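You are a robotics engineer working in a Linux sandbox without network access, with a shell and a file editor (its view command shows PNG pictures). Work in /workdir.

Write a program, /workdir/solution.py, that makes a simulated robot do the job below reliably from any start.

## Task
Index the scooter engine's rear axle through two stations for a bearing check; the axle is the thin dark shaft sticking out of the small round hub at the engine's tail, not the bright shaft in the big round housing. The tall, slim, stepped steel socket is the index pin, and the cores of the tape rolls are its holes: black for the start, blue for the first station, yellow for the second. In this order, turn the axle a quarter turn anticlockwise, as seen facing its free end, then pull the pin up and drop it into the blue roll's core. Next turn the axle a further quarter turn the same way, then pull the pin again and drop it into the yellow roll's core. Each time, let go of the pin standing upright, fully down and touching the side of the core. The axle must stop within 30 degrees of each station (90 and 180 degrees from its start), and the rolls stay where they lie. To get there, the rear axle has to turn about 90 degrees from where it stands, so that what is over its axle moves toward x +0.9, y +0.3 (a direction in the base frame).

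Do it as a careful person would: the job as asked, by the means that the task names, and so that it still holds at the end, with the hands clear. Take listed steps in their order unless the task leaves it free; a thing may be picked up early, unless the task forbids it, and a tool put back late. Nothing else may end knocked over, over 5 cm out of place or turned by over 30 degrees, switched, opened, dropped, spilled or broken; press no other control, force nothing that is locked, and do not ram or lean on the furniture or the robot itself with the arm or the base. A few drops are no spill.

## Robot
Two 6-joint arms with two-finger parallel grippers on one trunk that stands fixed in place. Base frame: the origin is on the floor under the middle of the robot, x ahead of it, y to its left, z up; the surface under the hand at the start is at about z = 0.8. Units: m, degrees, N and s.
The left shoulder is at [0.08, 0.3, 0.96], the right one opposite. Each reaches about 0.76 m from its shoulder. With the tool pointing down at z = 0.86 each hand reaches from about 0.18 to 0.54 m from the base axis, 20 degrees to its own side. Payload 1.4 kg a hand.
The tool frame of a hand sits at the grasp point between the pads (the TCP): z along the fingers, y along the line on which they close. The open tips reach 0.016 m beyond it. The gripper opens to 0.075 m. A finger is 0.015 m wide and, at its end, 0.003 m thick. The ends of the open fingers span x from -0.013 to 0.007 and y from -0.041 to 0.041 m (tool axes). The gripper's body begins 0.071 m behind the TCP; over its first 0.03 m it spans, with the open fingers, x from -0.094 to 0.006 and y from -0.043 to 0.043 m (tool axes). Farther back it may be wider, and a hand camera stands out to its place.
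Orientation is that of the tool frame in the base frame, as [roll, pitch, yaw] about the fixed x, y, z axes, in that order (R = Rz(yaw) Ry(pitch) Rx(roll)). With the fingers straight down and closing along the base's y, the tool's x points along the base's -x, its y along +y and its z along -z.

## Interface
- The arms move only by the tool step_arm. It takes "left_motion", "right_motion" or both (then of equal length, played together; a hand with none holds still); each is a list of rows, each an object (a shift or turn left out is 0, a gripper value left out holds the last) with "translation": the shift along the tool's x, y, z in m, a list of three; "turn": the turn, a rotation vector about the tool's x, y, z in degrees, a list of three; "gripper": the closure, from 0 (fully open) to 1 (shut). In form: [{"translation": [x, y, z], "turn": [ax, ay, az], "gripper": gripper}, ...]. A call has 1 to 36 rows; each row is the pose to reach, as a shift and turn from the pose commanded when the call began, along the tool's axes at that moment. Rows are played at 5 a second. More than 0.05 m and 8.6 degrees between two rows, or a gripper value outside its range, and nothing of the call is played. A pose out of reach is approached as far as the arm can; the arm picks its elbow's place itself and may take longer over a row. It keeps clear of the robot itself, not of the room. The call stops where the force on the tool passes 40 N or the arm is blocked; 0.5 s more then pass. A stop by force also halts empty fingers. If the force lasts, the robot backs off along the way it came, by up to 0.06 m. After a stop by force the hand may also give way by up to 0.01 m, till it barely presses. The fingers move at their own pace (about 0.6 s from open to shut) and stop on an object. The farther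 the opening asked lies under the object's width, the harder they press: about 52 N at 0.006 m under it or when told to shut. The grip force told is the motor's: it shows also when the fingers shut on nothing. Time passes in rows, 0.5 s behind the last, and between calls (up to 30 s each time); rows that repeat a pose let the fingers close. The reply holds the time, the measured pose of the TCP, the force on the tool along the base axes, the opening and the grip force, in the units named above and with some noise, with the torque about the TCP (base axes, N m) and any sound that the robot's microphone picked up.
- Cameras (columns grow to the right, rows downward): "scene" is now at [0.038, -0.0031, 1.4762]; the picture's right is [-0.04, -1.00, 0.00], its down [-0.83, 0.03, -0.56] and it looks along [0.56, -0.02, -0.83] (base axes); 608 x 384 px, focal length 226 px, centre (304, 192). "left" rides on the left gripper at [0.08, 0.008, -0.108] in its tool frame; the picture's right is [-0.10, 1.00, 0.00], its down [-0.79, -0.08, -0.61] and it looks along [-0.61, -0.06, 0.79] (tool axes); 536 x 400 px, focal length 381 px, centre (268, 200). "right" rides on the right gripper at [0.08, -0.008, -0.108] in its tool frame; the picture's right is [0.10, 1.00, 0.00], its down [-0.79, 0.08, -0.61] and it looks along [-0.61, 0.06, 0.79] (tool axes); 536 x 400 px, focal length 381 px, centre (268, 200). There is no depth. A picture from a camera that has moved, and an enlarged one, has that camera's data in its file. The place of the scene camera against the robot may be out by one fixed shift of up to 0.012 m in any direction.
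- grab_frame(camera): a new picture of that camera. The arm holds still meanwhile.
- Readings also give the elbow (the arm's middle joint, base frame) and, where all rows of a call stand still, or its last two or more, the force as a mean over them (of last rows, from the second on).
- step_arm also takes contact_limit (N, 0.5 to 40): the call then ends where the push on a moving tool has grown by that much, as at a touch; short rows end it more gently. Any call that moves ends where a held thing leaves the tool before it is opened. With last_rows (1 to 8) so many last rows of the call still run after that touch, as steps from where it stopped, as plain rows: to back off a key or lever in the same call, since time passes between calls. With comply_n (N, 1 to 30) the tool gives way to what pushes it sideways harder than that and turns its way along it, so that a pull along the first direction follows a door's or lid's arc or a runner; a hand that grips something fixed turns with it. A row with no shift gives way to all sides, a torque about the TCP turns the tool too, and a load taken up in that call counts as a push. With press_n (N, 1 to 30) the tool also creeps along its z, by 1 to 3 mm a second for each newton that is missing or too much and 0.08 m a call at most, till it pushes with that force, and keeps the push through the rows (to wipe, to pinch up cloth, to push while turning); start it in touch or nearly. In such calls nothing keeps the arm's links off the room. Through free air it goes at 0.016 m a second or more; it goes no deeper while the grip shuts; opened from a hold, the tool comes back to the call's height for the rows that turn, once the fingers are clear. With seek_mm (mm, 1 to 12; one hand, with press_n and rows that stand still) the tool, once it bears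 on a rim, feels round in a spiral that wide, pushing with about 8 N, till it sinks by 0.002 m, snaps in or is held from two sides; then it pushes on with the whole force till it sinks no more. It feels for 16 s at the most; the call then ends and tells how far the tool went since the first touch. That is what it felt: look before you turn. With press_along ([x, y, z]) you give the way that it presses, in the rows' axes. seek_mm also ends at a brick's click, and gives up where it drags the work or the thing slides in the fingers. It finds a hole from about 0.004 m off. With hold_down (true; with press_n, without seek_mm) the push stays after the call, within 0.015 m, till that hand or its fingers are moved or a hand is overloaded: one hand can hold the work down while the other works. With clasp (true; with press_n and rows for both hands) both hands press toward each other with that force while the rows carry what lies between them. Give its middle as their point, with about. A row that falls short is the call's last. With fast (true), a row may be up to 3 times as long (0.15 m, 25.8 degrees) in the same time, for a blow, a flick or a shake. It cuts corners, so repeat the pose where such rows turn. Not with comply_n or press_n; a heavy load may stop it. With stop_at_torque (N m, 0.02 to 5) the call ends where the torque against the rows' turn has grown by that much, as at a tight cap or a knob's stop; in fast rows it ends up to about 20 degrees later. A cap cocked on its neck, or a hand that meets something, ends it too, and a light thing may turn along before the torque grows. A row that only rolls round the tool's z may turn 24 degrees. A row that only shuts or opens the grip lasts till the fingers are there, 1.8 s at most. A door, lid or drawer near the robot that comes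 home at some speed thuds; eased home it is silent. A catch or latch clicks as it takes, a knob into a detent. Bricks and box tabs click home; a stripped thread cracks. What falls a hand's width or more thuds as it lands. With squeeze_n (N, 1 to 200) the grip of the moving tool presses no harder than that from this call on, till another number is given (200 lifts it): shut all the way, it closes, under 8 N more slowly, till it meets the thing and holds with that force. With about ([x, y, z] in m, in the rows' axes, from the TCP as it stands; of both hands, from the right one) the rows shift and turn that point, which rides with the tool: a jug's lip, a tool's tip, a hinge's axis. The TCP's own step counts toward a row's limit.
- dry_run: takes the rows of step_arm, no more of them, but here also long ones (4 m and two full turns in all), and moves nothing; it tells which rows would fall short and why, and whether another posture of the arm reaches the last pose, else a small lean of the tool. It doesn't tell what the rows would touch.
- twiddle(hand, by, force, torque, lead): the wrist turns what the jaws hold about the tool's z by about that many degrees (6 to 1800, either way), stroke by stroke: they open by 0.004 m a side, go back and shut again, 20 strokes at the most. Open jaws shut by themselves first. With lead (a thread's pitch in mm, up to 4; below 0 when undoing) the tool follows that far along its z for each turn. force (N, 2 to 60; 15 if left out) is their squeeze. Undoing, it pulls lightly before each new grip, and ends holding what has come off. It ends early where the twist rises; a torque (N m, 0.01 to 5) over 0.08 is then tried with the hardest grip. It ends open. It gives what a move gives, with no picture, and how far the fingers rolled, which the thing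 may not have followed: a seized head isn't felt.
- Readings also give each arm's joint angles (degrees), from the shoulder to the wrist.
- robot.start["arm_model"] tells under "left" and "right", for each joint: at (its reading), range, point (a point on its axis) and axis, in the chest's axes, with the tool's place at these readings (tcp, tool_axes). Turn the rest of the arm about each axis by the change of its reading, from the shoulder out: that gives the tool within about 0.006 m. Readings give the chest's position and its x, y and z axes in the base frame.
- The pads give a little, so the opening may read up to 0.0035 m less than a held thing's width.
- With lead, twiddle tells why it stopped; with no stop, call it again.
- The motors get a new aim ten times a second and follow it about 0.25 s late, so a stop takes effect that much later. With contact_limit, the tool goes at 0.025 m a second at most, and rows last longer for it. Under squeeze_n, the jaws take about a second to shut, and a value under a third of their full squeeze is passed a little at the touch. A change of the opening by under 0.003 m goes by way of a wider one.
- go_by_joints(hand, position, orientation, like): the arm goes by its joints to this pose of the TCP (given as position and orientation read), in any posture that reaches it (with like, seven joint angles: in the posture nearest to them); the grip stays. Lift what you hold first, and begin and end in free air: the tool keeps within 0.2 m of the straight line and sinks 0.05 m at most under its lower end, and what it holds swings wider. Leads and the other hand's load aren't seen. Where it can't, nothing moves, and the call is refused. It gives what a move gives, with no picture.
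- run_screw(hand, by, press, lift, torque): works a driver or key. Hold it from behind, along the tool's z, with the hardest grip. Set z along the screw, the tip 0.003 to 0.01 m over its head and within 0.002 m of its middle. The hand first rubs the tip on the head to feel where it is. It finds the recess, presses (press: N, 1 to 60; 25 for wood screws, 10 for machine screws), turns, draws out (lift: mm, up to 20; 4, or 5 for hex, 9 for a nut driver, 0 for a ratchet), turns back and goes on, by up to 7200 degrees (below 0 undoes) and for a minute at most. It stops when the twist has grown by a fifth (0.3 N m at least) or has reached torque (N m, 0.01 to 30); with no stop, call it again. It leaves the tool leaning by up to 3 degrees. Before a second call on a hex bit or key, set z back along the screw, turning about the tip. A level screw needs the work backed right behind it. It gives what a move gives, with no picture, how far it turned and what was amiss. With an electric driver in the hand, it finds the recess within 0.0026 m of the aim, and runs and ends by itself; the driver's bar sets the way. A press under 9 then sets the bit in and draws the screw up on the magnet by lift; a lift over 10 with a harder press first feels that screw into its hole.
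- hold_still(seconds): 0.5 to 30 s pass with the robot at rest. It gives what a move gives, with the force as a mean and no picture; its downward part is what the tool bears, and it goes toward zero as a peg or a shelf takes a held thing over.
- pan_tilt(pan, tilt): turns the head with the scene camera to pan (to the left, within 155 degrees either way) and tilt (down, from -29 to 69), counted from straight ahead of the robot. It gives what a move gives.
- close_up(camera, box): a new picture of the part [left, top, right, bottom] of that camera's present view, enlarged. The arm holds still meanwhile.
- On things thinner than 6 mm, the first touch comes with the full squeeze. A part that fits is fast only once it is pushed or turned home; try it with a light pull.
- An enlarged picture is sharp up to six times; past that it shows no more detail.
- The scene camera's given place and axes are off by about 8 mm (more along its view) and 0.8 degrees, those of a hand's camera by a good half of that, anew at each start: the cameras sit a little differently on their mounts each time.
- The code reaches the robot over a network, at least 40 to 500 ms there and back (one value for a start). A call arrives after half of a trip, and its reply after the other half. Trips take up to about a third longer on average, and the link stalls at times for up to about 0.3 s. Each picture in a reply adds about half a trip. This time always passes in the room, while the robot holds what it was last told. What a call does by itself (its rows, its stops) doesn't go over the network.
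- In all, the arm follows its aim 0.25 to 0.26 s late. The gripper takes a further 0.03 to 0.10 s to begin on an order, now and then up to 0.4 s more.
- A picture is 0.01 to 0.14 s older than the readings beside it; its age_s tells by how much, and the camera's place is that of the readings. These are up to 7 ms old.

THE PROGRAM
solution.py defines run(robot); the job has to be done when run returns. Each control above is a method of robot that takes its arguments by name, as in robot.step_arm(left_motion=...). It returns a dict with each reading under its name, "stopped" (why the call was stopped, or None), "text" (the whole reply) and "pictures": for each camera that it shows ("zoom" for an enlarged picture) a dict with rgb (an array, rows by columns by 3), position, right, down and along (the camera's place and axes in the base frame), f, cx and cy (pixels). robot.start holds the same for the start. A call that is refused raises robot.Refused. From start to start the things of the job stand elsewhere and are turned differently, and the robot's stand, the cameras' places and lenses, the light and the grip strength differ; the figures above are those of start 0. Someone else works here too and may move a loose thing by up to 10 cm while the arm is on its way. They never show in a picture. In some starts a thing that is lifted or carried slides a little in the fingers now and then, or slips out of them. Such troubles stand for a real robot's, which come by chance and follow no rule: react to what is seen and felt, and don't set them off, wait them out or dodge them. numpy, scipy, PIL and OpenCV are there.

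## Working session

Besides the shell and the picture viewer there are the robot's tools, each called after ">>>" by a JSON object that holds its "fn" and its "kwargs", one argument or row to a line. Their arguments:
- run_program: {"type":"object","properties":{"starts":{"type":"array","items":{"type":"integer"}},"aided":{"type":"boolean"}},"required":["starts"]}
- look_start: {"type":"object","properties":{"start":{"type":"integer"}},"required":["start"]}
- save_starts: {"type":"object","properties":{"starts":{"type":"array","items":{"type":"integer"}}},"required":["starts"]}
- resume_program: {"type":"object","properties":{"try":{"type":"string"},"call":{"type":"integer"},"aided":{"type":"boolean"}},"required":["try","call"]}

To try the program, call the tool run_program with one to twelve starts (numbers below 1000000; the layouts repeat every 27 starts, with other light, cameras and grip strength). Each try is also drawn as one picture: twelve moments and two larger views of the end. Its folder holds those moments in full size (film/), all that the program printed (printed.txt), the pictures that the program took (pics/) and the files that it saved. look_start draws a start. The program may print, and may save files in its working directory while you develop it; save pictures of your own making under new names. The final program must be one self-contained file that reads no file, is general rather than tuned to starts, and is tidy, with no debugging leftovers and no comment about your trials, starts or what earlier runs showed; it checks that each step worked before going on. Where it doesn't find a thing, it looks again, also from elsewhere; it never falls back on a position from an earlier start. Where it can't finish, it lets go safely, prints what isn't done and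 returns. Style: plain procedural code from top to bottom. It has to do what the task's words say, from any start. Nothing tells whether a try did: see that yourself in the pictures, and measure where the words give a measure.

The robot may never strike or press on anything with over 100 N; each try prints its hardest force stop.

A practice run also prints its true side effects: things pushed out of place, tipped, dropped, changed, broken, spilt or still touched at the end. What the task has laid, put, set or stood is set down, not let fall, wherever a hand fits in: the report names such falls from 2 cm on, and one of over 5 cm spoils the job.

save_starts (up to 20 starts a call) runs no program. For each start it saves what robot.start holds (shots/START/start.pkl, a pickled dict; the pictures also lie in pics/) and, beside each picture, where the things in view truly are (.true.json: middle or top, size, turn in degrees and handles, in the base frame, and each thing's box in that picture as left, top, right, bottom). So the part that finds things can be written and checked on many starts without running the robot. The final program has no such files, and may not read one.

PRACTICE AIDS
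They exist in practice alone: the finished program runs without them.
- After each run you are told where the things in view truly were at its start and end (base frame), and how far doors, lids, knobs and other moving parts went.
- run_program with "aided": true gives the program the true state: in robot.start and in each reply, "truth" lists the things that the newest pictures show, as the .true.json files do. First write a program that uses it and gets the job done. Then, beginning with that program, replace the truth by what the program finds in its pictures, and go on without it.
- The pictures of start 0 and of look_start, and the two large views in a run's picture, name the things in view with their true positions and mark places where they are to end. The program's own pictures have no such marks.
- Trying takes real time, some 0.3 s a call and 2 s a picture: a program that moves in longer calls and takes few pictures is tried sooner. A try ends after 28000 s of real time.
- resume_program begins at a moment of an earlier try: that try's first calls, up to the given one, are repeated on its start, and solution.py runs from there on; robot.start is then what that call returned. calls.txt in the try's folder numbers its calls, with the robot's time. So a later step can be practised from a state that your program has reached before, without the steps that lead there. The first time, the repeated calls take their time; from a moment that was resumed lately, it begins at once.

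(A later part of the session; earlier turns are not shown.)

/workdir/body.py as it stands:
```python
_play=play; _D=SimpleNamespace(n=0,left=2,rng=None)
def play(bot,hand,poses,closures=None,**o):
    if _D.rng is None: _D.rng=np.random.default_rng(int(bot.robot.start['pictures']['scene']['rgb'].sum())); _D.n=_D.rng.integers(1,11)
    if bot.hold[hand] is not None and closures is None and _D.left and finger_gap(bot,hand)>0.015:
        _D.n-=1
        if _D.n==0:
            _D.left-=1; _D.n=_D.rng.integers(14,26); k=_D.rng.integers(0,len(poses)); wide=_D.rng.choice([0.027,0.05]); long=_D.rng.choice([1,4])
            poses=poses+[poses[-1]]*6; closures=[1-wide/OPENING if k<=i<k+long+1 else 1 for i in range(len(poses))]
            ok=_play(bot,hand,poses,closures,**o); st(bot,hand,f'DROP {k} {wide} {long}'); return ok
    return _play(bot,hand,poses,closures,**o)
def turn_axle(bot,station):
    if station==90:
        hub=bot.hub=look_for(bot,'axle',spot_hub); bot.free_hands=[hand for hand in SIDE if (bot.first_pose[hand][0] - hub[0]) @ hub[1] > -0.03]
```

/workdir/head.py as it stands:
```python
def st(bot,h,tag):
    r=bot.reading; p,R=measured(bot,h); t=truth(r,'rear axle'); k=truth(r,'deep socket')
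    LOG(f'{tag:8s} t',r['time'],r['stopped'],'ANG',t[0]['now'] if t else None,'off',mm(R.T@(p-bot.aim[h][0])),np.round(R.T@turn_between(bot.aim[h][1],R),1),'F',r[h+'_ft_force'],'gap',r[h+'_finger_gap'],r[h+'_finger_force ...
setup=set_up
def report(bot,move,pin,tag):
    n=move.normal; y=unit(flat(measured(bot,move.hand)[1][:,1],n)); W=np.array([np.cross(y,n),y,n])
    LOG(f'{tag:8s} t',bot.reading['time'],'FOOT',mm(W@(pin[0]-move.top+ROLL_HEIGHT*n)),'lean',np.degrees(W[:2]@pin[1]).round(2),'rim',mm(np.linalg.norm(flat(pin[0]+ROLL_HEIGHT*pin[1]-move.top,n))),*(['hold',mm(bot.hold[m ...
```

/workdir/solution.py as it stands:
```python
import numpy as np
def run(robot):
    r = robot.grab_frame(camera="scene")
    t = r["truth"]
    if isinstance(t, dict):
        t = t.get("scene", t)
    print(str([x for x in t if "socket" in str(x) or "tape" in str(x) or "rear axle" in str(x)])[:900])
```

>>> {"fn": "resume_program", "kwargs": {
  "try": "041_start134",
  "call": 121,
  "aided": true
}}

```text
start 134: the program ran to its end; ended at 147 s after 1 calls; force stops 0; side effects: none; picture: runs/042_start134/film.png
truly, at the start (base frame, m): rear axle middle [0.708, -0.137, 0.909], turned to 0.0 degrees (shut 0.0, open 360.0); deep socket middle [0.4, 0.2, 0.84], turned -90.0 degrees; insulating tape middle [0.359, 0.1, 0.809], turned 174.0 degrees; insulating tape middle [0.413, -0.021, 0.809], turned 169.0 degrees; lighter flint wheel middle [0.276, -0.487, 0.865], turned to -0.0 degrees (shut 0.0, open 360.0); lighter gas key middle [0.271, -0.489, 0.859], slid to -0.0 (shut 0.0, open 0.003); engine spark plug middle [0.354, -0.346, 1.173], turned to 0.0 degrees (shut 0.0, open 360.0); lighter middle [0.279, -0.487, 0.834], turned -165.0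 degrees; centre stand middle [0.362, -0.306, 0.905], turned to -0.0 degrees (shut 85.0, open 0.0); crankcase bolt middle [0.406, -0.283, 1.082], turned -161.0 degrees; insulating tape middle [0.4, 0.2, 0.809], turned -90.0 degrees; clear box lid middle [0.331, -0.653, 0.854], turned to 69.0 degrees (shut 0.0, open 170.0); ratchet middle [0.388, -0.572, 0.811], turned 129.0 degrees; crankcase bolt middle [0.452, -0.257, 1.145], turned -161.0 degrees; crankshaft middle [0.464, -0.228, 1.063], turned to 0.0 degrees (shut 0.0, open 360.0); clear plastic box middle [0.313, -0.67, 0.811], turned 132.0 degrees
truly, at the end (base frame, m): rear axle middle [0.708, -0.137, 0.909], turned to 109.4 degrees (shut 0.0, open 360.0); deep socket middle [0.361, 0.103, 0.84], turned -109.0 degrees; insulating tape middle [0.358, 0.098, 0.809], turned 173.0 degrees; insulating tape middle [0.413, -0.021, 0.809], turned 169.0 degrees; grey hose middle [0.534, -0.058, 0.844]; centre stand middle [0.362, -0.306, 0.905], turned to -0.0 degrees (shut 85.0, open 0.0); lighter flint wheel middle [0.276, -0.487, 0.865], turned to -0.0 degrees (shut 0.0, open 360.0); pliers handle middle [0.578, -0.268, 0.81], turned to -0.0 degrees (shut -3.0, open 28.0); lighter gas key middle [0.271, -0.489, 0.859], slid to -0.0 (shut 0.0, open 0.003); wooden block under the engine's tail middle [0.778, -0.303, 0.826], turned -161.0 degrees; brake cable middle [0.923, -0.098, 0.865]; water pump pliers middle [0.581, -0.284, 0.809], turned -90.0 degrees; engine spark plug middle [0.354, -0.346, 1.173], turned to 0.0 degrees (shut 0.0, open 360.0); lighter middle [0.279, -0.487, 0.834], turned -165.0 degrees; scooter engine middle [0.581, -0.326, 1.034], turned -161.0 degrees; crankcase bolt middle [0.406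, -0.283, 1.082], turned -161.0 degrees
truly, parts that move: rear axle turns from 0 (shut) to 360 (open) degrees: 0 at the start, 0 to 109.4 on the way, 109.4 at the end; lighter flint wheel turns from 0 (shut) to 360 (open) degrees: -0 at the start, -0 to -0 on the way, -0 at the end; lighter gas key slides from 0 (shut) to 3 (open) mm: -0 at the start, -0 to -0 on the way, -0 at the end; engine spark plug turns from 0 (shut) to 360 (open) degrees: 0 at the start, 0 to 0 on the way, 0 at the end; centre stand turns from 85 (shut) to 0 (open) degrees: -0 at the start, -0 to -0 on the way, -0 at the end; clear box lid turns from 0 (shut) to 170 (open) degrees: 69 at the start, 69 to 69 on the way, 69 at the end; crankshaft turns from 0 (shut) to 360 (open) degrees: 0 at the start, 0 to 0 on the way, 0 at the end; pliers handle turns from -3 (shut) to 28 (open) degrees: -0 at the start, -0 to -0 on the way, -0 at the end
[{'name': 'rear axle', 'centre': [0.708, -0.137, 0.909], 'handles': [[0.702, -0.122, 0.909]], 'moves': 'turns', 'axis': [-0.33, 0.94, 0.0], 'pivot': [0.71, -0.145, 0.909], 'now': 109.4, 'shut_open': [0.0, 360.0]}, {'name': 'deep socket', 'centre': [0.361, 0.103, 0.84], 'size': [0.024, 0.024, 0.08], 'yaw': -109.0, 'tilt': 0, 'foot_top_z': [0.8, 0.88]}, {'name': 'insulating tape', 'centre': [0.358, 0.098, 0.809], 'size': [0.062, 0.062, 0.019], 'yaw': 173.0, 'tilt': 0, 'foot_top_z': [0.8, 0.819]}, {'name': 'insulating tape', 'centre': [0.413, -0.021, 0.809], 'size': [0.062, 0.062, 0.019], 'yaw': 169.0, 'tilt': 0, 'foot_top_z': [0.8, 0.819]}]
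```

```bash
cd /workdir && : > body.py && ./build.sh && cat build.sh && cat dbg.py | head -120 && grep -n -B2 -A32 "^def turn_axle" src/*.py | grep -E "LOG|DBG|st\(|report"; sed -n '1,62p' runs/041_start134/calls.txt | tr '\n' ';'
```

```text
#!/bin/bash
cd /workdir; cat src/*.py dbg.py head.py body.py > solution.py

import warnings, json, sys
warnings.simplefilter('ignore')
np.set_printoptions(precision=4,suppress=True,linewidth=220)
def LOG(*a):
    if 'dev' in sys.modules: print(*a)
    else:
        with open('log.txt','a') as f: print(*a,file=f)
def DBG(*a): LOG('   ',*[np.round(x,3) if isinstance(x,(float,np.floating)) else x for x in a])
def truth(r,name): return [t for t in r.get('truth',[]) if t['name']==name]
def mm(v): return np.round(np.array(v)*1000,1)
src/55_axle.py-72-    DBG('plan', hand, first, slant, mm(hub[0]), hub[1])
src/55_axle.py-84-        DBG('plan', hand, first, slant, mm(hub[0]), hub[1], room(hand, stroke_poses(*hub, first, slant)))
1 2.8 s step_arm;2 5.7 s step_arm;3 6.8 s pan_tilt;4 6.8 s grab_frame;5 7.8 s close_up;6 16.1 s step_arm;7 16.2 s grab_frame;8 20.3 s step_arm;9 20.3 s grab_frame;10 21.9 s step_arm;11 22.0 s grab_frame;12 23.6 s step_arm;13 23.7 s grab_frame;14 23.9 s close_up;15 24.7 s step_arm;16 26.5 s step_arm;17 27.3 s step_arm;18 30.0 s step_arm;19 30.8 s step_arm;20 32.6 s step_arm;21 32.6 s grab_frame;22 32.9 s close_up;23 34.9 s step_arm;24 35.7 s step_arm;25 35.7 s grab_frame;26 36.0 s close_up;27 36.8 s step_arm;28 38.6 s step_arm;29 39.4 s step_arm;30 42.1 s step_arm;31 42.9 s step_arm;32 44.7 s step_arm;33 44.7 s grab_frame;34 45.1 s close_up;35 47.1 s step_arm;36 47.9 s step_arm;37 47.9 s grab_frame;38 48.2 s close_up;39 49.0 s step_arm;40 51.0 s step_arm;41 51.8 s step_arm;42 54.8 s step_arm;43 55.6 s step_arm;44 57.4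 s step_arm;45 57.4 s grab_frame;46 57.7 s close_up;47 59.7 s step_arm;48 60.8 s step_arm;49 68.5 s step_arm;50 68.5 s grab_frame;51 69.7 s close_up;52 69.8 s close_up;53 69.9 s grab_frame;54 71.0 s close_up;55 74.8 s step_arm;56 74.9 s grab_frame;57 77.2 s step_arm;58 77.3 s close_up;59 79.1 s step_arm;60 79.9 s step_arm;61 80.0 s close_up;62 81.1 s step_arm;
```

>>> {"fn": "run_program", "kwargs": {
  "starts": [134],
  "aided": true
}}

```text
start 134: the program ran to its end; ended at 264 s after 234 calls; force stops 0; side effects: none; picture: runs/043_start134/film.png
truly, at the start (base frame, m): rear axle middle [0.708, -0.137, 0.909], turned to 0.0 degrees (shut 0.0, open 360.0); deep socket middle [0.4, 0.2, 0.84], turned -90.0 degrees; insulating tape middle [0.359, 0.1, 0.809], turned 174.0 degrees; insulating tape middle [0.413, -0.021, 0.809], turned 169.0 degrees; lighter flint wheel middle [0.276, -0.487, 0.865], turned to -0.0 degrees (shut 0.0, open 360.0); lighter gas key middle [0.271, -0.489, 0.859], slid to -0.0 (shut 0.0, open 0.003); engine spark plug middle [0.354, -0.346, 1.173], turned to 0.0 degrees (shut 0.0, open 360.0); lighter middle [0.279, -0.487, 0.834], turned -165.0 degrees; centre stand middle [0.362, -0.306, 0.905], turned to -0.0 degrees (shut 85.0, open 0.0); crankcase bolt middle [0.406, -0.283, 1.082], turned -161.0 degrees; insulating tape middle [0.4, 0.2, 0.809], turned -90.0 degrees; clear box lid middle [0.331, -0.653, 0.854], turned to 69.0 degrees (shut 0.0, open 170.0); ratchet middle [0.388, -0.572, 0.811], turned 129.0 degrees; crankcase bolt middle [0.452, -0.257, 1.145], turned -161.0 degrees; crankshaft middle [0.464, -0.228, 1.063], turned to 0.0 degrees (shut 0.0, open 360.0); clear plastic box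 middle [0.313, -0.67, 0.811], turned 132.0 degrees
truly, at the end (base frame, m): rear axle middle [0.708, -0.137, 0.909], turned to 177.5 degrees (shut 0.0, open 360.0); deep socket middle [0.413, -0.018, 0.84], turned -117.0 degrees; insulating tape middle [0.354, 0.103, 0.809], turned 173.0 degrees; insulating tape middle [0.41, -0.022, 0.809], turned 169.0 degrees; centre stand middle [0.362, -0.306, 0.905], turned to -0.0 degrees (shut 85.0, open 0.0); lighter flint wheel middle [0.276, -0.487, 0.865], turned to -0.0 degrees (shut 0.0, open 360.0); lighter gas key middle [0.271, -0.489, 0.859], slid to -0.0 (shut 0.0, open 0.003); engine spark plug middle [0.354, -0.346, 1.173], turned to -0.0 degrees (shut 0.0, open 360.0); lighter middle [0.279, -0.487, 0.834], turned -165.0 degrees; crankcase bolt middle [0.406, -0.283, 1.082], turned -160.0 degrees; crankshaft middle [0.464, -0.228, 1.063], turned to 0.0 degrees (shut 0.0, open 360.0); crankcase bolt middle [0.452, -0.257, 1.145], turned -160.0 degrees; insulating tape middle [0.398, 0.201, 0.809], turned -90.0 degrees; long string of old sealant middle [0.454, -0.303, 0.802]; short string of old sealant middle [0.461, -0.298, 0.802]; ratchet middle [0.388, -0.572, 0.811], turned 129.0 degrees
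truly, parts that move: rear axle turns from 0 (shut) to 360 (open) degrees: 0 at the start, 0 to 177.5 on the way, 177.5 at the end; lighter flint wheel turns from 0 (shut) to 360 (open) degrees: -0 at the start, -0 to -0 on the way, -0 at the end; lighter gas key slides from 0 (shut) to 3 (open) mm: -0 at the start, -0 to -0 on the way, -0 at the end; engine spark plug turns from 0 (shut) to 360 (open) degrees: 0 at the start, 0 to 0 on the way, -0 at the end; centre stand turns from 85 (shut) to 0 (open) degrees: -0 at the start, -0 to -0 on the way, -0 at the end; clear box lid turns from 0 (shut) to 170 (open) degrees: 69 at the start, 69 to 69 on the way, 69 at the end; crankshaft turns from 0 (shut) to 360 (open) degrees: 0 at the start, 0 to 0 on the way, 0 at the end; pliers handle turns from -3 (shut) to 28 (open) degrees: -0 at the start, -0 to -0 on the way, -0 at the end
Done.
```

```bash
cd /workdir && grep -n -i -E "stroke|slip|axle|plan" runs/043_start134/log.txt | head -50; cat head.py | head -80; cat src/55_axle.py | sed -n 40,125p
```

```text
2:    plan left 85 20 [ 693.7 -124.   909. ] [-0.3315  0.9435  0.    ]
5:    plan left 85 25 [ 695.1 -135.9  923.3] [-0.2929  0.954  -0.0635] 30.882
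7:    plan left 85 25 [ 696.9 -136.7  921.1] [-0.2902  0.9552 -0.058 ] 29.406
15:    stroke 27.939 -0.759 0.333 0.325 28.698
22:    stroke 28.196 1.055 0.313 0.253 55.84
29:    stroke 15.085 4.818 0.311 0.281 66.107
36:    stroke 22.097 -0.425 0.326 0.337 88.628
104:    plan left 85 20 [ 693.5 -123.4  909. ] [-0.3339  0.9426  0.    ]
106:    plan left 85 25 [ 695.7 -135.6  923.5] [-0.2904  0.9542 -0.072 ] 30.358
108:    plan left 85 25 [ 697.5 -135.8  920.2] [-0.2895  0.9555 -0.057 ] 29.394
116:    stroke 28.19 -0.58 0.322 0.279 117.399
123:    stroke 29.252 1.183 0.287 0.319 145.467
130:    stroke 15.831 1.211 0.237 0.354 160.087
137:    stroke 18.475 0.423 0.32 0.306 178.139
def st(bot,h,tag):
    r=bot.reading; p,R=measured(bot,h); t=truth(r,'rear axle'); k=truth(r,'deep socket')
    LOG(f'{tag:8s} t',r['time'],r['stopped'],'ANG',t[0]['now'] if t else None,'off',mm(R.T@(p-bot.aim[h][0])),np.round(R.T@turn_between(bot.aim[h][1],R),1),'F',r[h+'_ft_force'],'gap',r[h+'_finger_gap'],r[h+'_finger_force'],*([k[0]['centre'],k[0].get('tilt'),[x['centre'][:2] for x in truth(r,'insulating tape')]] if k else []))
setup=set_up
def report(bot,move,pin,tag):
    n=move.normal; y=unit(flat(measured(bot,move.hand)[1][:,1],n)); W=np.array([np.cross(y,n),y,n])
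    LOG(f'{tag:8s} t',bot.reading['time'],'FOOT',mm(W@(pin[0]-move.top+ROLL_HEIGHT*n)),'lean',np.degrees(W[:2]@pin[1]).round(2),'rim',mm(np.linalg.norm(flat(pin[0]+ROLL_HEIGHT*pin[1]-move.top,n))),*(['hold',mm(bot.hold[move.hand][0]),np.degrees(bot.hold[move.hand][1][:2]).round(1)] if tag=='held' else []))

def see_splines(bot, hand, hub):
    return spline_wave(hand_picture(bot, hand, hub[0] + SPLINE_END * hub[1], 0.02), *hub)


def stroke(bot, hand, hub, degrees):
    """Grip the axle, turn it and let go. Returns by how much the hand turned."""
    centre, axis = hub
    slacken(bot, hand)
    set_fingers(bot, hand, 0.03, 0.02, 0, 0, 0)
    held = abs(finger_gap(bot, hand) - 2 * AXLE_RADIUS) < 0.004
    st(bot, hand, 'closed')
    slacken(bot, hand)
    place, axes = measured(bot, hand)
    pivot = place + flat(centre - place, axis)
    if held:
        turns = [turned(angle * axis) for angle in np.linspace(0, degrees, int(abs(degrees) / 3) + 2)[1:]]
        play(bot, hand, [(pivot + turn @ (place - pivot), turn @ axes) for turn in turns])
    st(bot, hand, 'turned')
    turn = turn_between(axes, measured(bot, hand)[1]) @ axis
    slacken(bot, hand)
    set_fingers(bot, hand, 0.025, 0.04, OPENING)
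    return turn


def turn_axle(bot, station):
    """Turn the axle on to a station, in strokes. Its splines show how far each stroke has taken it."""
    hub = bot.hub = look_for(bot, "the axle", spot_hub)
    bot.free_hands = [hand for hand in SIDE if (bot.first_pose[hand][0] - hub[0]) @ hub[1] > -0.03]
    if not bot.free_hands:
        raise Trouble("no arm is on the axle's side of the engine")
    hand, first, slant = plan_strokes(*hub, bot.free_hands)
    DBG('plan', hand, first, slant, mm(hub[0]), hub[1])
    calibrate(bot, hand)

    def stand_off(distance, rise=0.0):
        place, axes = axle_grip(*hub, first, slant)
        return place + distance * hub[1] + rise * UP, axes

    reach_out(bot, hand, stand_off(0.1, 0.025))
    bot.way_back[hand] = [bot.aim[hand]]
    hub = see_hub(bot, hand, hub, 0.06)
    for distance in (0.05, 0.03):
        _, first, slant = plan_strokes(*hub, [hand])
        DBG('plan', hand, first, slant, mm(hub[0]), hub[1], room(hand, stroke_poses(*hub, first, slant)))
        settle(bot, hand, stand_off(distance), 0.004, 2)
        hub = see_hub(bot, hand, hub, 0.02)
    bot.way_back[hand] = [stand_off(0.04), stand_off(0.08, 0.025)]

    doubts = 0
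    while station - bot.axle_turn > AXLE_TOLERANCE:
        hub = line_up(bot, hand, hub, first, slant)
        before = see_splines(bot, hand, hub)
        left = station - bot.axle_turn
        turn = stroke(bot, hand, hub, left / np.ceil(left / (STROKE + 4)))
        bot.axle_turn += turn
        hub = see_hub(bot, hand, hub, 0.015)
        after = see_splines(bot, hand, hub)
        slip = 0.0
        if min(abs(before), abs(after)) > 0.06:
            pitch = 360 / SPLINES
            slip = (turn - np.degrees(np.angle(after / before)) / SPLINES + 0.35 * pitch) % pitch - 0.35 * pitch
        bot.axle_turn -= slip
        st(bot, hand, 'open'); DBG('stroke', turn, slip, abs(before), abs(after), bot.axle_turn)
        doubts += slip > 7 or turn < 3
        if doubts > 2:
            raise Trouble("the axle does not follow the fingers")
        if station - bot.axle_turn > AXLE_TOLERANCE:
            play(bot, hand, [axle_grip(*hub, first + share * turn, slant) for share in np.linspace(1, 0, 8)[1:]])
    withdraw(bot, hand)
```

```bash
cd /workdir && sed -n 1,40p runs/043_start134/log.txt | cut -c1-170; sed -n 104,138p runs/043_start134/log.txt | cut -c1-150
```

```text
    spot hub [ 0.695 -0.125  0.909] 0.403 0.511
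    plan left 85 20 [ 693.7 -124.   909. ] [-0.3315  0.9435  0.    ]
    calib left None [ 4.7  8.3 -5.2] 0.908
    hub 0.867 0.696
    plan left 85 25 [ 695.1 -135.9  923.3] [-0.2929  0.954  -0.0635] 30.882
    hub 0.788 0.817
    plan left 85 25 [ 696.9 -136.7  921.1] [-0.2902  0.9552 -0.058 ] 29.406
    hub 0.721 0.814
    hub 0.683 0.794
    line [ 1.9 -1.6  0.7] [0.2 0.1 0.1] [ 33.  81.  48. -45.  75. -92.]
closed   t 26.1 None ANG -0.0 off [ 0.9 -0.7 -0.5] [ 0.2 -0.   0.1] F [0.0, 0.2, 0.5] gap 0.0156 58.1 [0.4, 0.2, 0.84] 0 [[0.359, 0.1], [0.413, -0.021]]
turned   t 29.6 None ANG 28.1 off [0.6 2.1 0.7] [-1.4  0.1  1.6] F [2.2, -1.4, -0.1] gap 0.0156 58.0 [0.4, 0.2, 0.84] 0 [[0.359, 0.1], [0.413, -0.021]]
    hub 0.562 0.865
open     t 32.2 None ANG 28.1 off [-0.1 -0.6  0.2] [0.  0.  0.2] F [3.8, -2.7, -0.6] gap 0.0746 0.2 [0.4, 0.2, 0.84] 0 [[0.359, 0.1], [0.413, -0.021]]
    stroke 27.939 -0.759 0.333 0.325 28.698
    hub 0.629 0.819
    line [ 0.3  1.9 -0.8] [-0.   0.2 -0.8] [ 33.  82.  46. -44.  76. -92.]
closed   t 41.3 None ANG 27.7 off [ 0.   1.2 -0.6] [-0.6 -0.   0.3] F [2.4, -0.9, 0.1] gap 0.0169 57.8 [0.4, 0.2, 0.84] 0 [[0.359, 0.1], [0.413, -0.021]]
turned   t 44.8 None ANG 55.0 off [1.4 1.3 0.8] [-2.   0.1  1.7] F [5.7, -4.5, -0.6] gap 0.0169 57.8 [0.4, 0.2, 0.84] 0 [[0.359, 0.1], [0.413, -0.021]]
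    hub 0.633 0.901
open     t 47.3 None ANG 54.9 off [ 0.7 -3.8 -0.5] [ 0.2  0.1 -0. ] F [1.6, -0.6, -0.9] gap 0.0749 0.0 [0.4, 0.2, 0.84] 0 [[0.359, 0.1], [0.413, -0.021]]
    stroke 28.196 1.055 0.313 0.253 55.84
    hub 0.654 0.755
    line [-2.  -0.1 -0.7] [-0.3  0.2 -0.9] [ 33.  82.  46. -44.  76. -92.]
closed   t 54.4 None ANG 54.5 off [ 0.3  0.3 -1.3] [-0.3 -0.   0.2] F [-1.9, 1.2, 0.1] gap 0.0159 58.1 [0.4, 0.2, 0.84] 0 [[0.359, 0.1], [0.413, -0.021]]
turned   t 56.9 None ANG 66.5 off [0.6 0.7 0.6] [-1.   0.1  1.7] F [12.1, -7.3, 0.1] gap 0.0156 58.1 [0.4, 0.2, 0.84] 0 [[0.359, 0.1], [0.413, -0.021]]
    hub 0.608 0.803
open     t 59.5 None ANG 66.4 off [-0.3 -0.7 -0.3] [0.1 0.1 0.2] F [1.1, -0.3, -1.0] gap 0.0746 0.1 [0.4, 0.2, 0.84] 0 [[0.359, 0.1], [0.413, -0.021]]
    stroke 15.085 4.818 0.311 0.281 66.107
    hub 0.646 0.811
    line [ 0.2 -1.5 -1. ] [ 0.1  0.3 -0.1] [ 33.  82.  46. -44.  75. -92.]
closed   t 66.0 None ANG 66.4 off [-0.7 -0.8 -0.1] [-0.1  0.1  0.1] F [2.7, -0.7, -0.1] gap 0.0166 58.4 [0.4, 0.2, 0.84] 0 [[0.359, 0.1], [0.413, -0.021]]
turned   t 69.0 None ANG 88.4 off [0.3 1.1 0.1] [-1.5  0.1  1.3] F [7.8, -5.2, 0.4] gap 0.0166 57.9 [0.4, 0.2, 0.84] 0 [[0.359, 0.1], [0.413, -0.021]]
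    hub 0.612 0.839
open     t 71.3 None ANG 88.4 off [-0.1 -0.5  0.1] [-0.1  0.   0.1] F [4.6, -2.9, -1.0] gap 0.0749 0.0 [0.4, 0.2, 0.84] 0 [[0.359, 0.1], [0.413, -0.021]]
    stroke 22.097 -0.425 0.326 0.337 88.628
    spot black [0.635 0.44  0.819] 0.196 [0.46 0.88 1.17]
    spot black [0.385 0.215 0.819] 0.656 [0.12 0.82 1.25]
    spot blue [0.345 0.115 0.819] 0.836 [0.83 0.07 1.18]
    move left 20 49.066 50.189
    plan left 85 20 [ 693.5 -123.4  909. ] [-0.3339  0.9426  0.    ]
    hub 0.842 0.644
    plan left 85 25 [ 695.7 -135.6  923.5] [-0.2904  0.9542 -0.072 ] 30.358
    hub 0.812 0.843
    plan left 85 25 [ 697.5 -135.8  920.2] [-0.2895  0.9555 -0.057 ] 29.394
    hub 0.712 0.814
    hub 0.654 0.766
    line [ 1.6 -0.9  0.8] [ 0.1 -0.   0.1] [ 33.  81.  48. -45.  75. -92.]
closed   t 156.6 None ANG 88.4 off [ 0.9  0.1 -0.1] [ 0.1 -0.  -0. ] F [-3.7, 3.5, 0.8] gap 0.0156 58.1 [0.359, 0.103, 0.84] 0 [[0.356, 0.099], [0.413
turned   t 160.1 None ANG 116.3 off [0.5 2.3 0.5] [-1.4  0.3  1.8] F [8.3, -5.9, -0.7] gap 0.0156 58.4 [0.359, 0.103, 0.84] 0 [[0.356, 0.099], [0.413,
    hub 0.596 0.898
open     t 162.7 None ANG 116.3 off [-0.7 -0.8  0.4] [-0.   0.1  0.1] F [0.1, -1.0, 0.2] gap 0.0746 0.0 [0.359, 0.103, 0.84] 0 [[0.356, 0.099], [0.413
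    stroke 28.19 -0.58 0.322 0.279 117.399
    hub 0.6 0.825
    line [-2.5 -0.6 -0.8] [-0.3 -0.  -1.1] [ 33.  82.  46. -44.  76. -92.]
closed   t 169.6 None ANG 115.7 off [ 0.4  0.1 -0.7] [-0.3  0.   1. ] F [0.3, -0.1, 0.0] gap 0.0156 58.5 [0.359, 0.103, 0.84] 0 [[0.356, 0.099], [0.41
turned   t 173.1 None ANG 144.2 off [0.9 1.3 0.8] [-1.4  0.5  1.6] F [-0.2, 0.3, 0.5] gap 0.0156 57.9 [0.359, 0.103, 0.84] 0 [[0.356, 0.099], [0.413, 
    hub 0.575 0.883
open     t 175.6 None ANG 144.3 off [-0.9 -0.5  0.2] [ 0. -0. -0.] F [0.6, 1.4, -0.5] gap 0.0749 0.1 [0.359, 0.103, 0.84] 0 [[0.356, 0.099], [0.413, -
    stroke 29.252 1.183 0.287 0.319 145.467
    hub 0.667 0.771
    line [-0.7 -0.1 -1.4] [-0.  -0.4 -1.1] [ 33.  82.  46. -44.  76. -91.]
closed   t 182.1 None ANG 144.0 off [ 0.1  0.1 -0.6] [-0.4 -0.   0.2] F [1.3, 0.0, 0.6] gap 0.0172 58.1 [0.359, 0.103, 0.84] 0 [[0.356, 0.099], [0.413
turned   t 184.7 None ANG 159.3 off [0.8 1.3 0.6] [-1.1  0.3  1.1] F [7.7, -5.0, 0.0] gap 0.0172 58.0 [0.359, 0.103, 0.84] 0 [[0.356, 0.099], [0.413, 
    hub 0.621 0.816
open     t 187.2 None ANG 159.3 off [-0.3 -0.5 -0.1] [-0.   0.1  0.1] F [0.2, 0.2, -0.5] gap 0.0749 0.0 [0.359, 0.103, 0.84] 0 [[0.356, 0.099], [0.413
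    stroke 15.831 1.211 0.237 0.354 160.087
    hub 0.633 0.828
    line [ 0.3 -1.7 -1.1] [ 0.6  0.5 -0.5] [ 33.  82.  46. -45.  76. -91.]
closed   t 195.5 None ANG 159.3 off [ 0.1 -2.2 -0.6] [0.5 0.1 0. ] F [-2.5, 2.3, 0.0] gap 0.0172 57.7 [0.359, 0.103, 0.84] 0 [[0.356, 0.099], [0.413, 
turned   t 198.4 None ANG 177.5 off [0.6 1.1 0.8] [-1.2  0.3  1. ] F [8.9, -5.9, 0.0] gap 0.0172 58.0 [0.359, 0.103, 0.84] 0 [[0.356, 0.099], [0.413, 
    hub 0.612 0.872
open     t 200.9 None ANG 177.5 off [-0.3 -0.5  0. ] [-0.   0.   0.1] F [1.7, -0.2, 0.3] gap 0.0749 0.1 [0.359, 0.103, 0.84] 0 [[0.356, 0.099], [0.413
    stroke 18.475 0.423 0.32 0.306 178.139
    spot blue [0.345 0.11  0.819] 0.67 [0.73 0.13 1.18]
```

```bash
cd /workdir && cat > stub.py <<'EOF'
def run(robot):
    r = robot.grab_frame(camera="left")
    print([(x["name"], x.get("now")) for x in r["truth"] if x["name"] == "rear axle"], r["left_position"], r["left_finger_gap"])
EOF
cp stub.py solution.py; sed -n '121,210p' runs/041_start134/calls.txt | awk '{printf "%s:%s:%s ", $1,$2,substr($4,1,5)}'; echo; ls runs/041_start134/pics/*zoom.png | head -12 | xargs -n1 basename | tr '\n' ' '; cat dev.py | head -60
```

```text
121:147.3:grab_ 122:147.6:close 123:149.6:step_ 124:150.4:step_ 125:151.3:step_ 126:152.4:step_ 127:153.2:step_ 128:153.2:grab_ 129:154.2:step_ 130:155.0:step_ 131:156.0:step_ 132:156.7:step_ 133:156.8:grab_ 134:157.9:step_ 135:158.8:step_ 136:159.6:step_ 137:160.4:step_ 138:160.4:grab_ 139:161.6:step_ 140:162.4:step_ 141:162.4:grab_ 142:162.7:close 143:163.6:step_ 144:166.0:step_ 145:166.7:step_ 146:169.7:step_ 147:170.4:step_ 148:172.3:step_ 149:172.4:grab_ 150:172.7:close 151:174.7:step_ 152:175.4:step_ 153:176.2:step_ 154:177.2:step_ 155:177.9:step_ 156:178.0:grab_ 157:178.3:close 158:179.1:step_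 159:180.9:step_ 160:181.7:step_ 161:183.4:step_ 162:184.2:step_ 163:186.0:step_ 164:186.0:grab_ 165:186.3:close 166:188.4:step_ 167:189.2:step_ 168:190.0:step_ 169:191.0:step_ 170:191.1:grab_ 171:191.4:close 172:192.2:step_ 173:194.1:step_ 174:194.9:step_ 175:197.1:step_ 176:197.8:step_ 177:199.6:step_ 178:199.7:grab_ 179:200.0:close 180:201.4:step_ 181:202.5:step_ 182:210.3:step_ 183:210.4:grab_ 184:211.6:close 185:211.8:grab_ 186:212.9:close 187:217.4:step_ 188:217.5:grab_ 189:219.6:step_ 190:219.6:close 191:221.5:step_ 192:221.5:close 193:222.7:step_ 194:222.8:close 195:225.6:step_ 196:227.1:step_ 197:227.9:step_ 198:228.0:close 199:229.4:step_ 200:229.5:close 201:231.0:step_ 202:231.1:close 203:232.4:step_ 204:232.4:close 205:233.8:step_ 206:233.8:close 207:234.2:grab_ 208:235.7:step_ 209:235.8:close 210:236.8:step_ 
006_zoom.png 017_zoom.png 027_zoom.png 031_zoom.png 041_zoom.png 045_zoom.png 055_zoom.png 061_zoom.png 062_zoom.png 064_zoom.png 069_zoom.png 072_zoom.png import glob, pickle, os, sys, json, time
from PIL import Image
exec(''.join(open(f).read() for f in sorted(glob.glob('/workdir/src/*.py')))+open('/workdir/dbg.py').read())
def load(f):
    f=f[:-4] if f.endswith('.png') else f
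    p=json.load(open(f+'.json')); p={k:(np.array(v) if isinstance(v,list) else v) for k,v in p.items()}
    p['rgb']=np.array(Image.open(f+'.png').convert('RGB')); return p
def draw(p,curves,k=2,gamma=0.8):
    im=cv2.resize((255*(p['rgb']/255.)**gamma).astype(np.uint8),None,fx=k,fy=k,interpolation=cv2.INTER_CUBIC)
    for j,C in enumerate(curves):
        C=np.array(C); C=C[:,0] if C.ndim==3 else C
        for u,v in (project(p,C) if C.shape[-1]==3 else C): cv2.circle(im,(int(u*k),int(v*k)),1,[(0,255,0),(255,0,255),(0,255,255)][j%3],-1)
    return im
def sheet(ims,n,out='my/a.png'):
    h=max(i.shape[0] for i in ims); w=max(i.shape[1] for i in ims); M=np.zeros((h*((len(ims)+n-1)//n),w*n,3),np.uint8)
    for k,i in enumerate(ims): M[(k//n)*h:(k//n)*h+i.shape[0],(k%n)*w:(k%n)*w+i.shape[1]]=i
    Image.fromarray(M).save(out)
Ss=sorted(int(x) for x in os.listdir('/workdir/shots') if os.path.exists(f'/workdir/shots/{x}/start.pkl'))
def shot(s): return pickle.load(open(f'/workdir/shots/{s}/start.pkl','rb'))
def crop(pic,c,curves=(),r=0.058,size=330,gamma=0.7):
    u,v=project(pic,c)*2; w=2*r*pic['f']/np.linalg.norm(c-pic['position']); k=size/(2*w)
    return cv2.warpAffine(draw(pic,list(curves),2,gamma),np.float32([[k,0,k*(w-u)],[0,k,k*(w-v)]]),(size,size),flags=cv2.INTER_AREA)
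```

>>> {"fn": "resume_program", "kwargs": {
  "try": "041_start134",
  "call": 46,
  "aided": true
}}

```text
start 134: the program crashed; ended at 58 s after 1 calls; force stops 0; side effects: none; picture: runs/044_start134/film.png
truly, at the start (base frame, m): rear axle middle [0.708, -0.137, 0.909], turned to 0.0 degrees (shut 0.0, open 360.0); deep socket middle [0.4, 0.2, 0.84], turned -90.0 degrees; insulating tape middle [0.359, 0.1, 0.809], turned 174.0 degrees; insulating tape middle [0.413, -0.021, 0.809], turned 169.0 degrees; lighter flint wheel middle [0.276, -0.487, 0.865], turned to -0.0 degrees (shut 0.0, open 360.0); lighter gas key middle [0.271, -0.489, 0.859], slid to -0.0 (shut 0.0, open 0.003); engine spark plug middle [0.354, -0.346, 1.173], turned to 0.0 degrees (shut 0.0, open 360.0); lighter middle [0.279, -0.487, 0.834], turned -165.0 degrees; centre stand middle [0.362, -0.306, 0.905], turned to -0.0 degrees (shut 85.0, open 0.0); crankcase bolt middle [0.406, -0.283, 1.082], turned -161.0 degrees; insulating tape middle [0.4, 0.2, 0.809], turned -90.0 degrees; clear box lid middle [0.331, -0.653, 0.854], turned to 69.0 degrees (shut 0.0, open 170.0); ratchet middle [0.388, -0.572, 0.811], turned 129.0 degrees; crankcase bolt middle [0.452, -0.257, 1.145], turned -161.0 degrees; crankshaft middle [0.464, -0.228, 1.063], turned to 0.0 degrees (shut 0.0, open 360.0); clear plastic box middle [0.313, -0.67, 0.811], turned 132.0 degrees
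truly, at the end (base frame, m): rear axle middle [0.708, -0.137, 0.909], turned to 80.1 degrees (shut 0.0, open 360.0); insulating tape middle [0.359, 0.1, 0.809], turned 174.0 degrees; insulating tape middle [0.413, -0.021, 0.809], turned 169.0 degrees; grey hose middle [0.534, -0.058, 0.844]; centre stand middle [0.362, -0.306, 0.905], turned to -0.0 degrees (shut 85.0, open 0.0); lighter flint wheel middle [0.276, -0.487, 0.865], turned to -0.0 degrees (shut 0.0, open 360.0); lighter gas key middle [0.271, -0.489, 0.859], slid to -0.0 (shut 0.0, open 0.003); wooden block under the engine's tail middle [0.778, -0.303, 0.826], turned -161.0 degrees; pliers handle middle [0.578, -0.268, 0.81], turned to -0.0 degrees (shut -3.0, open 28.0); brake cable middle [0.923, -0.098, 0.865]; engine spark plug middle [0.354, -0.346, 1.173], turned to 0.0 degrees (shut 0.0, open 360.0); water pump pliers middle [0.581, -0.284, 0.809], turned -90.0 degrees; lighter middle [0.279, -0.487, 0.834], turned -165.0 degrees; crankcase bolt middle [0.406, -0.283, 1.082], turned -161.0 degrees; scooter engine middle [0.581, -0.326, 1.034], turned -161.0 degrees; crankshaft middle [0.464, -0.228, 1.063], turned to 0.0 degrees (shut 0.0, open 360.0)
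truly, parts that move: rear axle turns from 0 (shut) to 360 (open) degrees: 0 at the start, 0 to 80.4 on the way, 80.1 at the end; lighter flint wheel turns from 0 (shut) to 360 (open) degrees: -0 at the start, -0 to -0 on the way, -0 at the end; lighter gas key slides from 0 (shut) to 3 (open) mm: -0 at the start, -0 to -0 on the way, -0 at the end; engine spark plug turns from 0 (shut) to 360 (open) degrees: 0 at the start, 0 to 0 on the way, 0 at the end; centre stand turns from 85 (shut) to 0 (open) degrees: -0 at the start, -0 to -0 on the way, -0 at the end; clear box lid turns from 0 (shut) to 170 (open) degrees: 69 at the start, 69 to 69 on the way, 69 at the end; crankshaft turns from 0 (shut) to 360 (open) degrees: 0 at the start, 0 to 0 on the way, 0 at the end; pliers handle turns from -3 (shut) to 28 (open) degrees: -0 at the start, -0 to -0 on the way, -0 at the end
Traceback (most recent call last):
  File "solution.py", line 3, in run
    print([(x["name"], x.get("now")) for x in r["truth"] if x["name"] == "rear axle"], r["left_position"], r["left_finger_gap"])
                                                                                       ~^^^^^^^^^^^^^^^^^
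KeyError: 'left_position'
```

```bash
cd /workdir && cat > t60.py <<'EOF'
import glob,os,sys
for d in sorted(glob.glob(f'runs/{sys.argv[1]}_start*')):
    calls=[l.split() for l in open(d+'/calls.txt')]
    pc=[c for c in calls if c[3] in('grab_frame','close_up')]
    pics=[os.path.basename(p) for p in sorted(glob.glob(d+'/pics/*.png')) if not os.path.basename(p).startswith('000')]
    # pictures that belong to step_arm replies come in sets; list scene grabs by time gaps instead
    idx=[i for i in range(1,len(calls)-1) if calls[i][3]=='grab_frame' and calls[i+1][3]=='close_up' and calls[i-1][3]=='step_arm' and float(calls[i-1][1])-float(calls[i-2][1])>3.3 and float(calls[i+1][1])-float(calls[i][1])>0.55]
    print(d,len(pc),len(pics),[(calls[i][0],calls[i][1]) for i in idx])
EOF
python3 t60.py 041; cat > stub.py <<'EOF'
def run(robot):
    r = robot.grab_frame(camera="scene")
    print([(x["name"], x["centre"], x.get("tilt"), x.get("foot_top_z")) for x in r["truth"] if x["name"] == "deep socket"])
EOF
cp stub.py solution.py
```

```text
runs/041_start134 91 91 [('50', '68.5'), ('104', '120.9'), ('183', '210.4')]
runs/041_start135 92 92 [('70', '91.1'), ('130', '156.4'), ('183', '228.0')]
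runs/041_start136 98 98 [('79', '101.7'), ('135', '163.1'), ('183', '233.7')]
runs/041_start137 88 88 [('123', '151.3')]
runs/041_start138 88 88 [('59', '107.3'), ('120', '198.8'), ('171', '289.6')]
runs/041_start139 101 101 [('79', '104.7'), ('141', '175.1'), ('224', '276.6')]
runs/041_start140 85 85 [('64', '98.0'), ('118', '168.2'), ('171', '249.8')]
runs/041_start141 96 96 [('91', '108.6'), ('146', '168.2'), ('201', '240.6')]
runs/041_start142 88 88 [('73', '102.2'), ('128', '168.0'), ('179', '244.7')]
runs/041_start143 108 108 [('90', '110.8'), ('153', '171.5'), ('236', '265.2')]
```

>>> {"fn": "resume_program", "kwargs": {
  "try": "041_start134",
  "call": 103,
  "aided": true
}}

```text
start 134: the program ran to its end; ended at 121 s after 1 calls; force stops 0; side effects: none; picture: runs/045_start134/film.png
truly, at the start (base frame, m): rear axle middle [0.708, -0.137, 0.909], turned to 0.0 degrees (shut 0.0, open 360.0); deep socket middle [0.4, 0.2, 0.84], turned -90.0 degrees; insulating tape middle [0.359, 0.1, 0.809], turned 174.0 degrees; insulating tape middle [0.413, -0.021, 0.809], turned 169.0 degrees; lighter flint wheel middle [0.276, -0.487, 0.865], turned to -0.0 degrees (shut 0.0, open 360.0); lighter gas key middle [0.271, -0.489, 0.859], slid to -0.0 (shut 0.0, open 0.003); engine spark plug middle [0.354, -0.346, 1.173], turned to 0.0 degrees (shut 0.0, open 360.0); lighter middle [0.279, -0.487, 0.834], turned -165.0 degrees; centre stand middle [0.362, -0.306, 0.905], turned to -0.0 degrees (shut 85.0, open 0.0); crankcase bolt middle [0.406, -0.283, 1.082], turned -161.0 degrees; insulating tape middle [0.4, 0.2, 0.809], turned -90.0 degrees; clear box lid middle [0.331, -0.653, 0.854], turned to 69.0 degrees (shut 0.0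, open 170.0); ratchet middle [0.388, -0.572, 0.811], turned 129.0 degrees; crankcase bolt middle [0.452, -0.257, 1.145], turned -161.0 degrees; crankshaft middle [0.464, -0.228, 1.063], turned to 0.0 degrees (shut 0.0, open 360.0); clear plastic box middle [0.313, -0.67, 0.811], turned 132.0 degrees
truly, at the end (base frame, m): rear axle middle [0.708, -0.137, 0.909], turned to 80.1 degrees (shut 0.0, open 360.0); deep socket middle [0.361, 0.102, 0.84], turned -109.0 degrees; insulating tape middle [0.357, 0.098, 0.809], turned 173.0 degrees; insulating tape middle [0.413, -0.021, 0.809], turned 169.0 degrees; centre stand middle [0.362, -0.306, 0.905], turned to -0.0 degrees (shut 85.0, open 0.0); lighter flint wheel middle [0.276, -0.487, 0.865], turned to -0.0 degrees (shut 0.0, open 360.0); lighter gas key middle [0.271, -0.489, 0.859], slid to -0.0 (shut 0.0, open 0.003); engine spark plug middle [0.354, -0.346, 1.173], turned to 0.0 degrees (shut 0.0, open 360.0); lighter middle [0.279, -0.487, 0.834], turned -165.0 degrees; crankcase bolt middle [0.406, -0.283, 1.082], turned -161.0 degrees; crankshaft middle [0.464, -0.228, 1.063], turned to 0.0 degrees (shut 0.0, open 360.0); crankcase bolt middle [0.452, -0.257, 1.145], turned -161.0 degrees; insulating tape middle [0.397, 0.201, 0.809], turned -90.0 degrees; long string of old sealant middle [0.454, -0.303, 0.802]; short string of old sealant middle [0.461, -0.298, 0.802]; ratchet middle [0.388, -0.572, 0.811], turned 129.0 degrees
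truly, parts that move: rear axle turns from 0 (shut) to 360 (open) degrees: 0 at the start, 0 to 80.1 on the way, 80.1 at the end; lighter flint wheel turns from 0 (shut) to 360 (open) degrees: -0 at the start, -0 to -0 on the way, -0 at the end; lighter gas key slides from 0 (shut) to 3 (open) mm: -0 at the start, -0 to -0 on the way, -0 at the end; engine spark plug turns from 0 (shut) to 360 (open) degrees: 0 at the start, 0 to 0 on the way, 0 at the end; centre stand turns from 85 (shut) to 0 (open) degrees: -0 at the start, -0 to -0 on the way, -0 at the end; clear box lid turns from 0 (shut) to 170 (open) degrees: 69 at the start, 69 to 69 on the way, 69 at the end; crankshaft turns from 0 (shut) to 360 (open) degrees: 0 at the start, 0 to 0 on the way, 0 at the end; pliers handle turns from -3 (shut) to 28 (open) degrees: -0 at the start, -0 to -0 on the way, -0 at the end
[('deep socket', [0.361, 0.102, 0.84], 0, [0.8, 0.88])]
```

>>> {"fn": "resume_program", "kwargs": {
  "try": "041_start135",
  "call": 129,
  "aided": true
}}

```text
start 135: the program ran to its end; ended at 157 s after 1 calls; force stops 0; side effects: none; picture: runs/046_start135/film.png
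truly, at the start (base frame, m): rear axle middle [0.758, -0.287, 0.909], turned to 0.0 degrees (shut 0.0, open 360.0); deep socket middle [0.45, 0.05, 0.84], turned -90.0 degrees; insulating tape middle [0.345, -0.037, 0.809], turned -49.0 degrees; insulating tape middle [0.378, -0.164, 0.809], turned 148.0 degrees; centre stand middle [0.412, -0.456, 0.905], turned to -0.0 degrees (shut 85.0, open 0.0); long string of old sealant middle [0.504, -0.453, 0.802]; short string of old sealant middle [0.511, -0.448, 0.802]; grey hose middle [0.584, -0.208, 0.844]; gearbox cover middle [0.597, 0.339, 0.807], turned -86.0 degrees; water pump pliers middle [0.631, -0.434, 0.809], turned -90.0 degrees; insulating tape middle [0.45, 0.05, 0.809], turned -90.0 degrees; pliers handle middle [0.628, -0.418, 0.81], turned to -0.0 degrees (shut -3.0, open 28.0); grease brush middle [0.63, 0.14, 0.808], turned 2.0 degrees; piston middle [0.67, 0.19, 0.823], turned -70.0 degrees; battery pack middle [0.65, 0.45, 0.822], turned -90.0 degrees; scooter engine middle [0.631, -0.476, 1.034], turned -161.0 degrees
truly, at the end (base frame, m): rear axle middle [0.758, -0.287, 0.909], turned to 90.7 degrees (shut 0.0, open 360.0); deep socket middle [0.347, -0.034, 0.84], turned -108.0 degrees; insulating tape middle [0.343, -0.038, 0.809], turned -50.0 degrees; insulating tape middle [0.378, -0.164, 0.809], turned 148.0 degrees; centre stand middle [0.412, -0.456, 0.905], turned to -0.0 degrees (shut 85.0, open 0.0); engine spark plug middle [0.404, -0.496, 1.173], turned to 0.0 degrees (shut 0.0, open 360.0); crankshaft middle [0.514, -0.378, 1.063], turned to 0.0 degrees (shut 0.0, open 360.0); lighter middle [0.329, -0.637, 0.834], turned -165.0 degrees; crankcase bolt middle [0.535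, -0.432, 1.182], turned -161.0 degrees; long string of old sealant middle [0.504, -0.453, 0.802]; short string of old sealant middle [0.511, -0.448, 0.802]
truly, parts that move: rear axle turns from 0 (shut) to 360 (open) degrees: 0 at the start, 0 to 90.7 on the way, 90.7 at the end; centre stand turns from 85 (shut) to 0 (open) degrees: -0 at the start, -0 to -0 on the way, -0 at the end; pliers handle turns from -3 (shut) to 28 (open) degrees: -0 at the start, -0 to -0 on the way, -0 at the end; engine spark plug turns from 0 (shut) to 360 (open) degrees: 0 at the start, 0 to 0 on the way, 0 at the end; crankshaft turns from 0 (shut) to 360 (open) degrees: 0 at the start, 0 to 0 on the way, 0 at the end
[('deep socket', [0.347, -0.034, 0.84], 0, [0.8, 0.88])]
```

>>> {"fn": "resume_program", "kwargs": {
  "try": "041_start136",
  "call": 134,
  "aided": true
}}

```text
start 136: the program ran to its end; ended at 163 s after 1 calls; force stops 0; side effects: none; picture: runs/047_start136/film.png
truly, at the start (base frame, m): rear axle middle [0.708, -0.087, 0.909], turned to 0.0 degrees (shut 0.0, open 360.0); deep socket middle [0.4, 0.25, 0.84], turned -90.0 degrees; insulating tape middle [0.344, 0.126, 0.809], turned -45.0 degrees; insulating tape middle [0.356, 0.014, 0.809], turned 30.0 degrees; lighter flint wheel middle [0.276, -0.437, 0.865], turned to -0.0 degrees (shut 0.0, open 360.0); lighter gas key middle [0.271, -0.439, 0.859], slid to -0.0 (shut 0.0, open 0.003); lighter middle [0.279, -0.437, 0.834], turned -165.0 degrees; clear box lid middle [0.331, -0.603, 0.854], turned to 69.0 degrees (shut 0.0, open 170.0); insulating tape middle [0.4, 0.25, 0.809], turned -90.0 degrees; centre stand middle [0.362, -0.256, 0.905], turned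 to -0.0 degrees (shut 85.0, open 0.0); ratchet middle [0.388, -0.522, 0.811], turned 129.0 degrees; clear plastic box middle [0.313, -0.62, 0.811], turned 132.0 degrees; crankcase bolt middle [0.406, -0.233, 1.082], turned -161.0 degrees; grease brush middle [0.58, 0.34, 0.808], turned 2.0 degrees; crankcase bolt middle [0.452, -0.207, 1.145], turned -161.0 degrees; crankshaft middle [0.464, -0.178, 1.063], turned to 0.0 degrees (shut 0.0, open 360.0)
truly, at the end (base frame, m): rear axle middle [0.708, -0.087, 0.909], turned to 85.7 degrees (shut 0.0, open 360.0); deep socket middle [0.346, 0.129, 0.84], turned -114.0 degrees; insulating tape middle [0.342, 0.125, 0.809], turned -46.0 degrees; insulating tape middle [0.356, 0.014, 0.809], turned 30.0 degrees; lighter flint wheel middle [0.276, -0.437, 0.865], turned to -0.0 degrees (shut 0.0, open 360.0); lighter gas key middle [0.271, -0.439, 0.859], slid to -0.0 (shut 0.0, open 0.003); lighter middle [0.279, -0.437, 0.834], turned -165.0 degrees; centre stand middle [0.362, -0.256, 0.905], turned to -0.0 degrees (shut 85.0, open 0.0); engine spark plug middle [0.354, -0.296, 1.173], turned to 0.0 degrees (shut 0.0, open 360.0); crankcase bolt middle [0.406, -0.233, 1.082], turned -161.0 degrees; insulating tape middle [0.398, 0.25, 0.809], turned -90.0 degrees; ratchet middle [0.388, -0.522, 0.811], turned 129.0 degrees; crankcase bolt middle [0.452, -0.207, 1.145], turned -161.0 degrees; crankshaft middle [0.464, -0.178, 1.063], turned to 0.0 degrees (shut 0.0, open 360.0); clear plastic box middle [0.313, -0.62, 0.811], turned 132.0 degrees; long string of old sealant middle [0.454, -0.253, 0.802]
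truly, parts that move: rear axle turns from 0 (shut) to 360 (open) degrees: 0 at the start, 0 to 85.7 on the way, 85.7 at the end; lighter flint wheel turns from 0 (shut) to 360 (open) degrees: -0 at the start, -0 to -0 on the way, -0 at the end; lighter gas key slides from 0 (shut) to 3 (open) mm: -0 at the start, -0 to -0 on the way, -0 at the end; clear box lid turns from 0 (shut) to 170 (open) degrees: 69 at the start, 69 to 69 on the way, 69 at the end; centre stand turns from 85 (shut) to 0 (open) degrees: -0 at the start, -0 to -0 on the way, -0 at the end; crankshaft turns from 0 (shut) to 360 (open) degrees: 0 at the start, 0 to 0 on the way, 0 at the end; pliers handle turns from -3 (shut) to 28 (open) degrees: -0 at the start, -0 to -0 on the way, -0 at the end; engine spark plug turns from 0 (shut) to 360 (open) degrees: 0 at the start, 0 to 0 on the way, 0 at the end
[('deep socket', [0.346, 0.129, 0.84], 0, [0.8, 0.88])]
```

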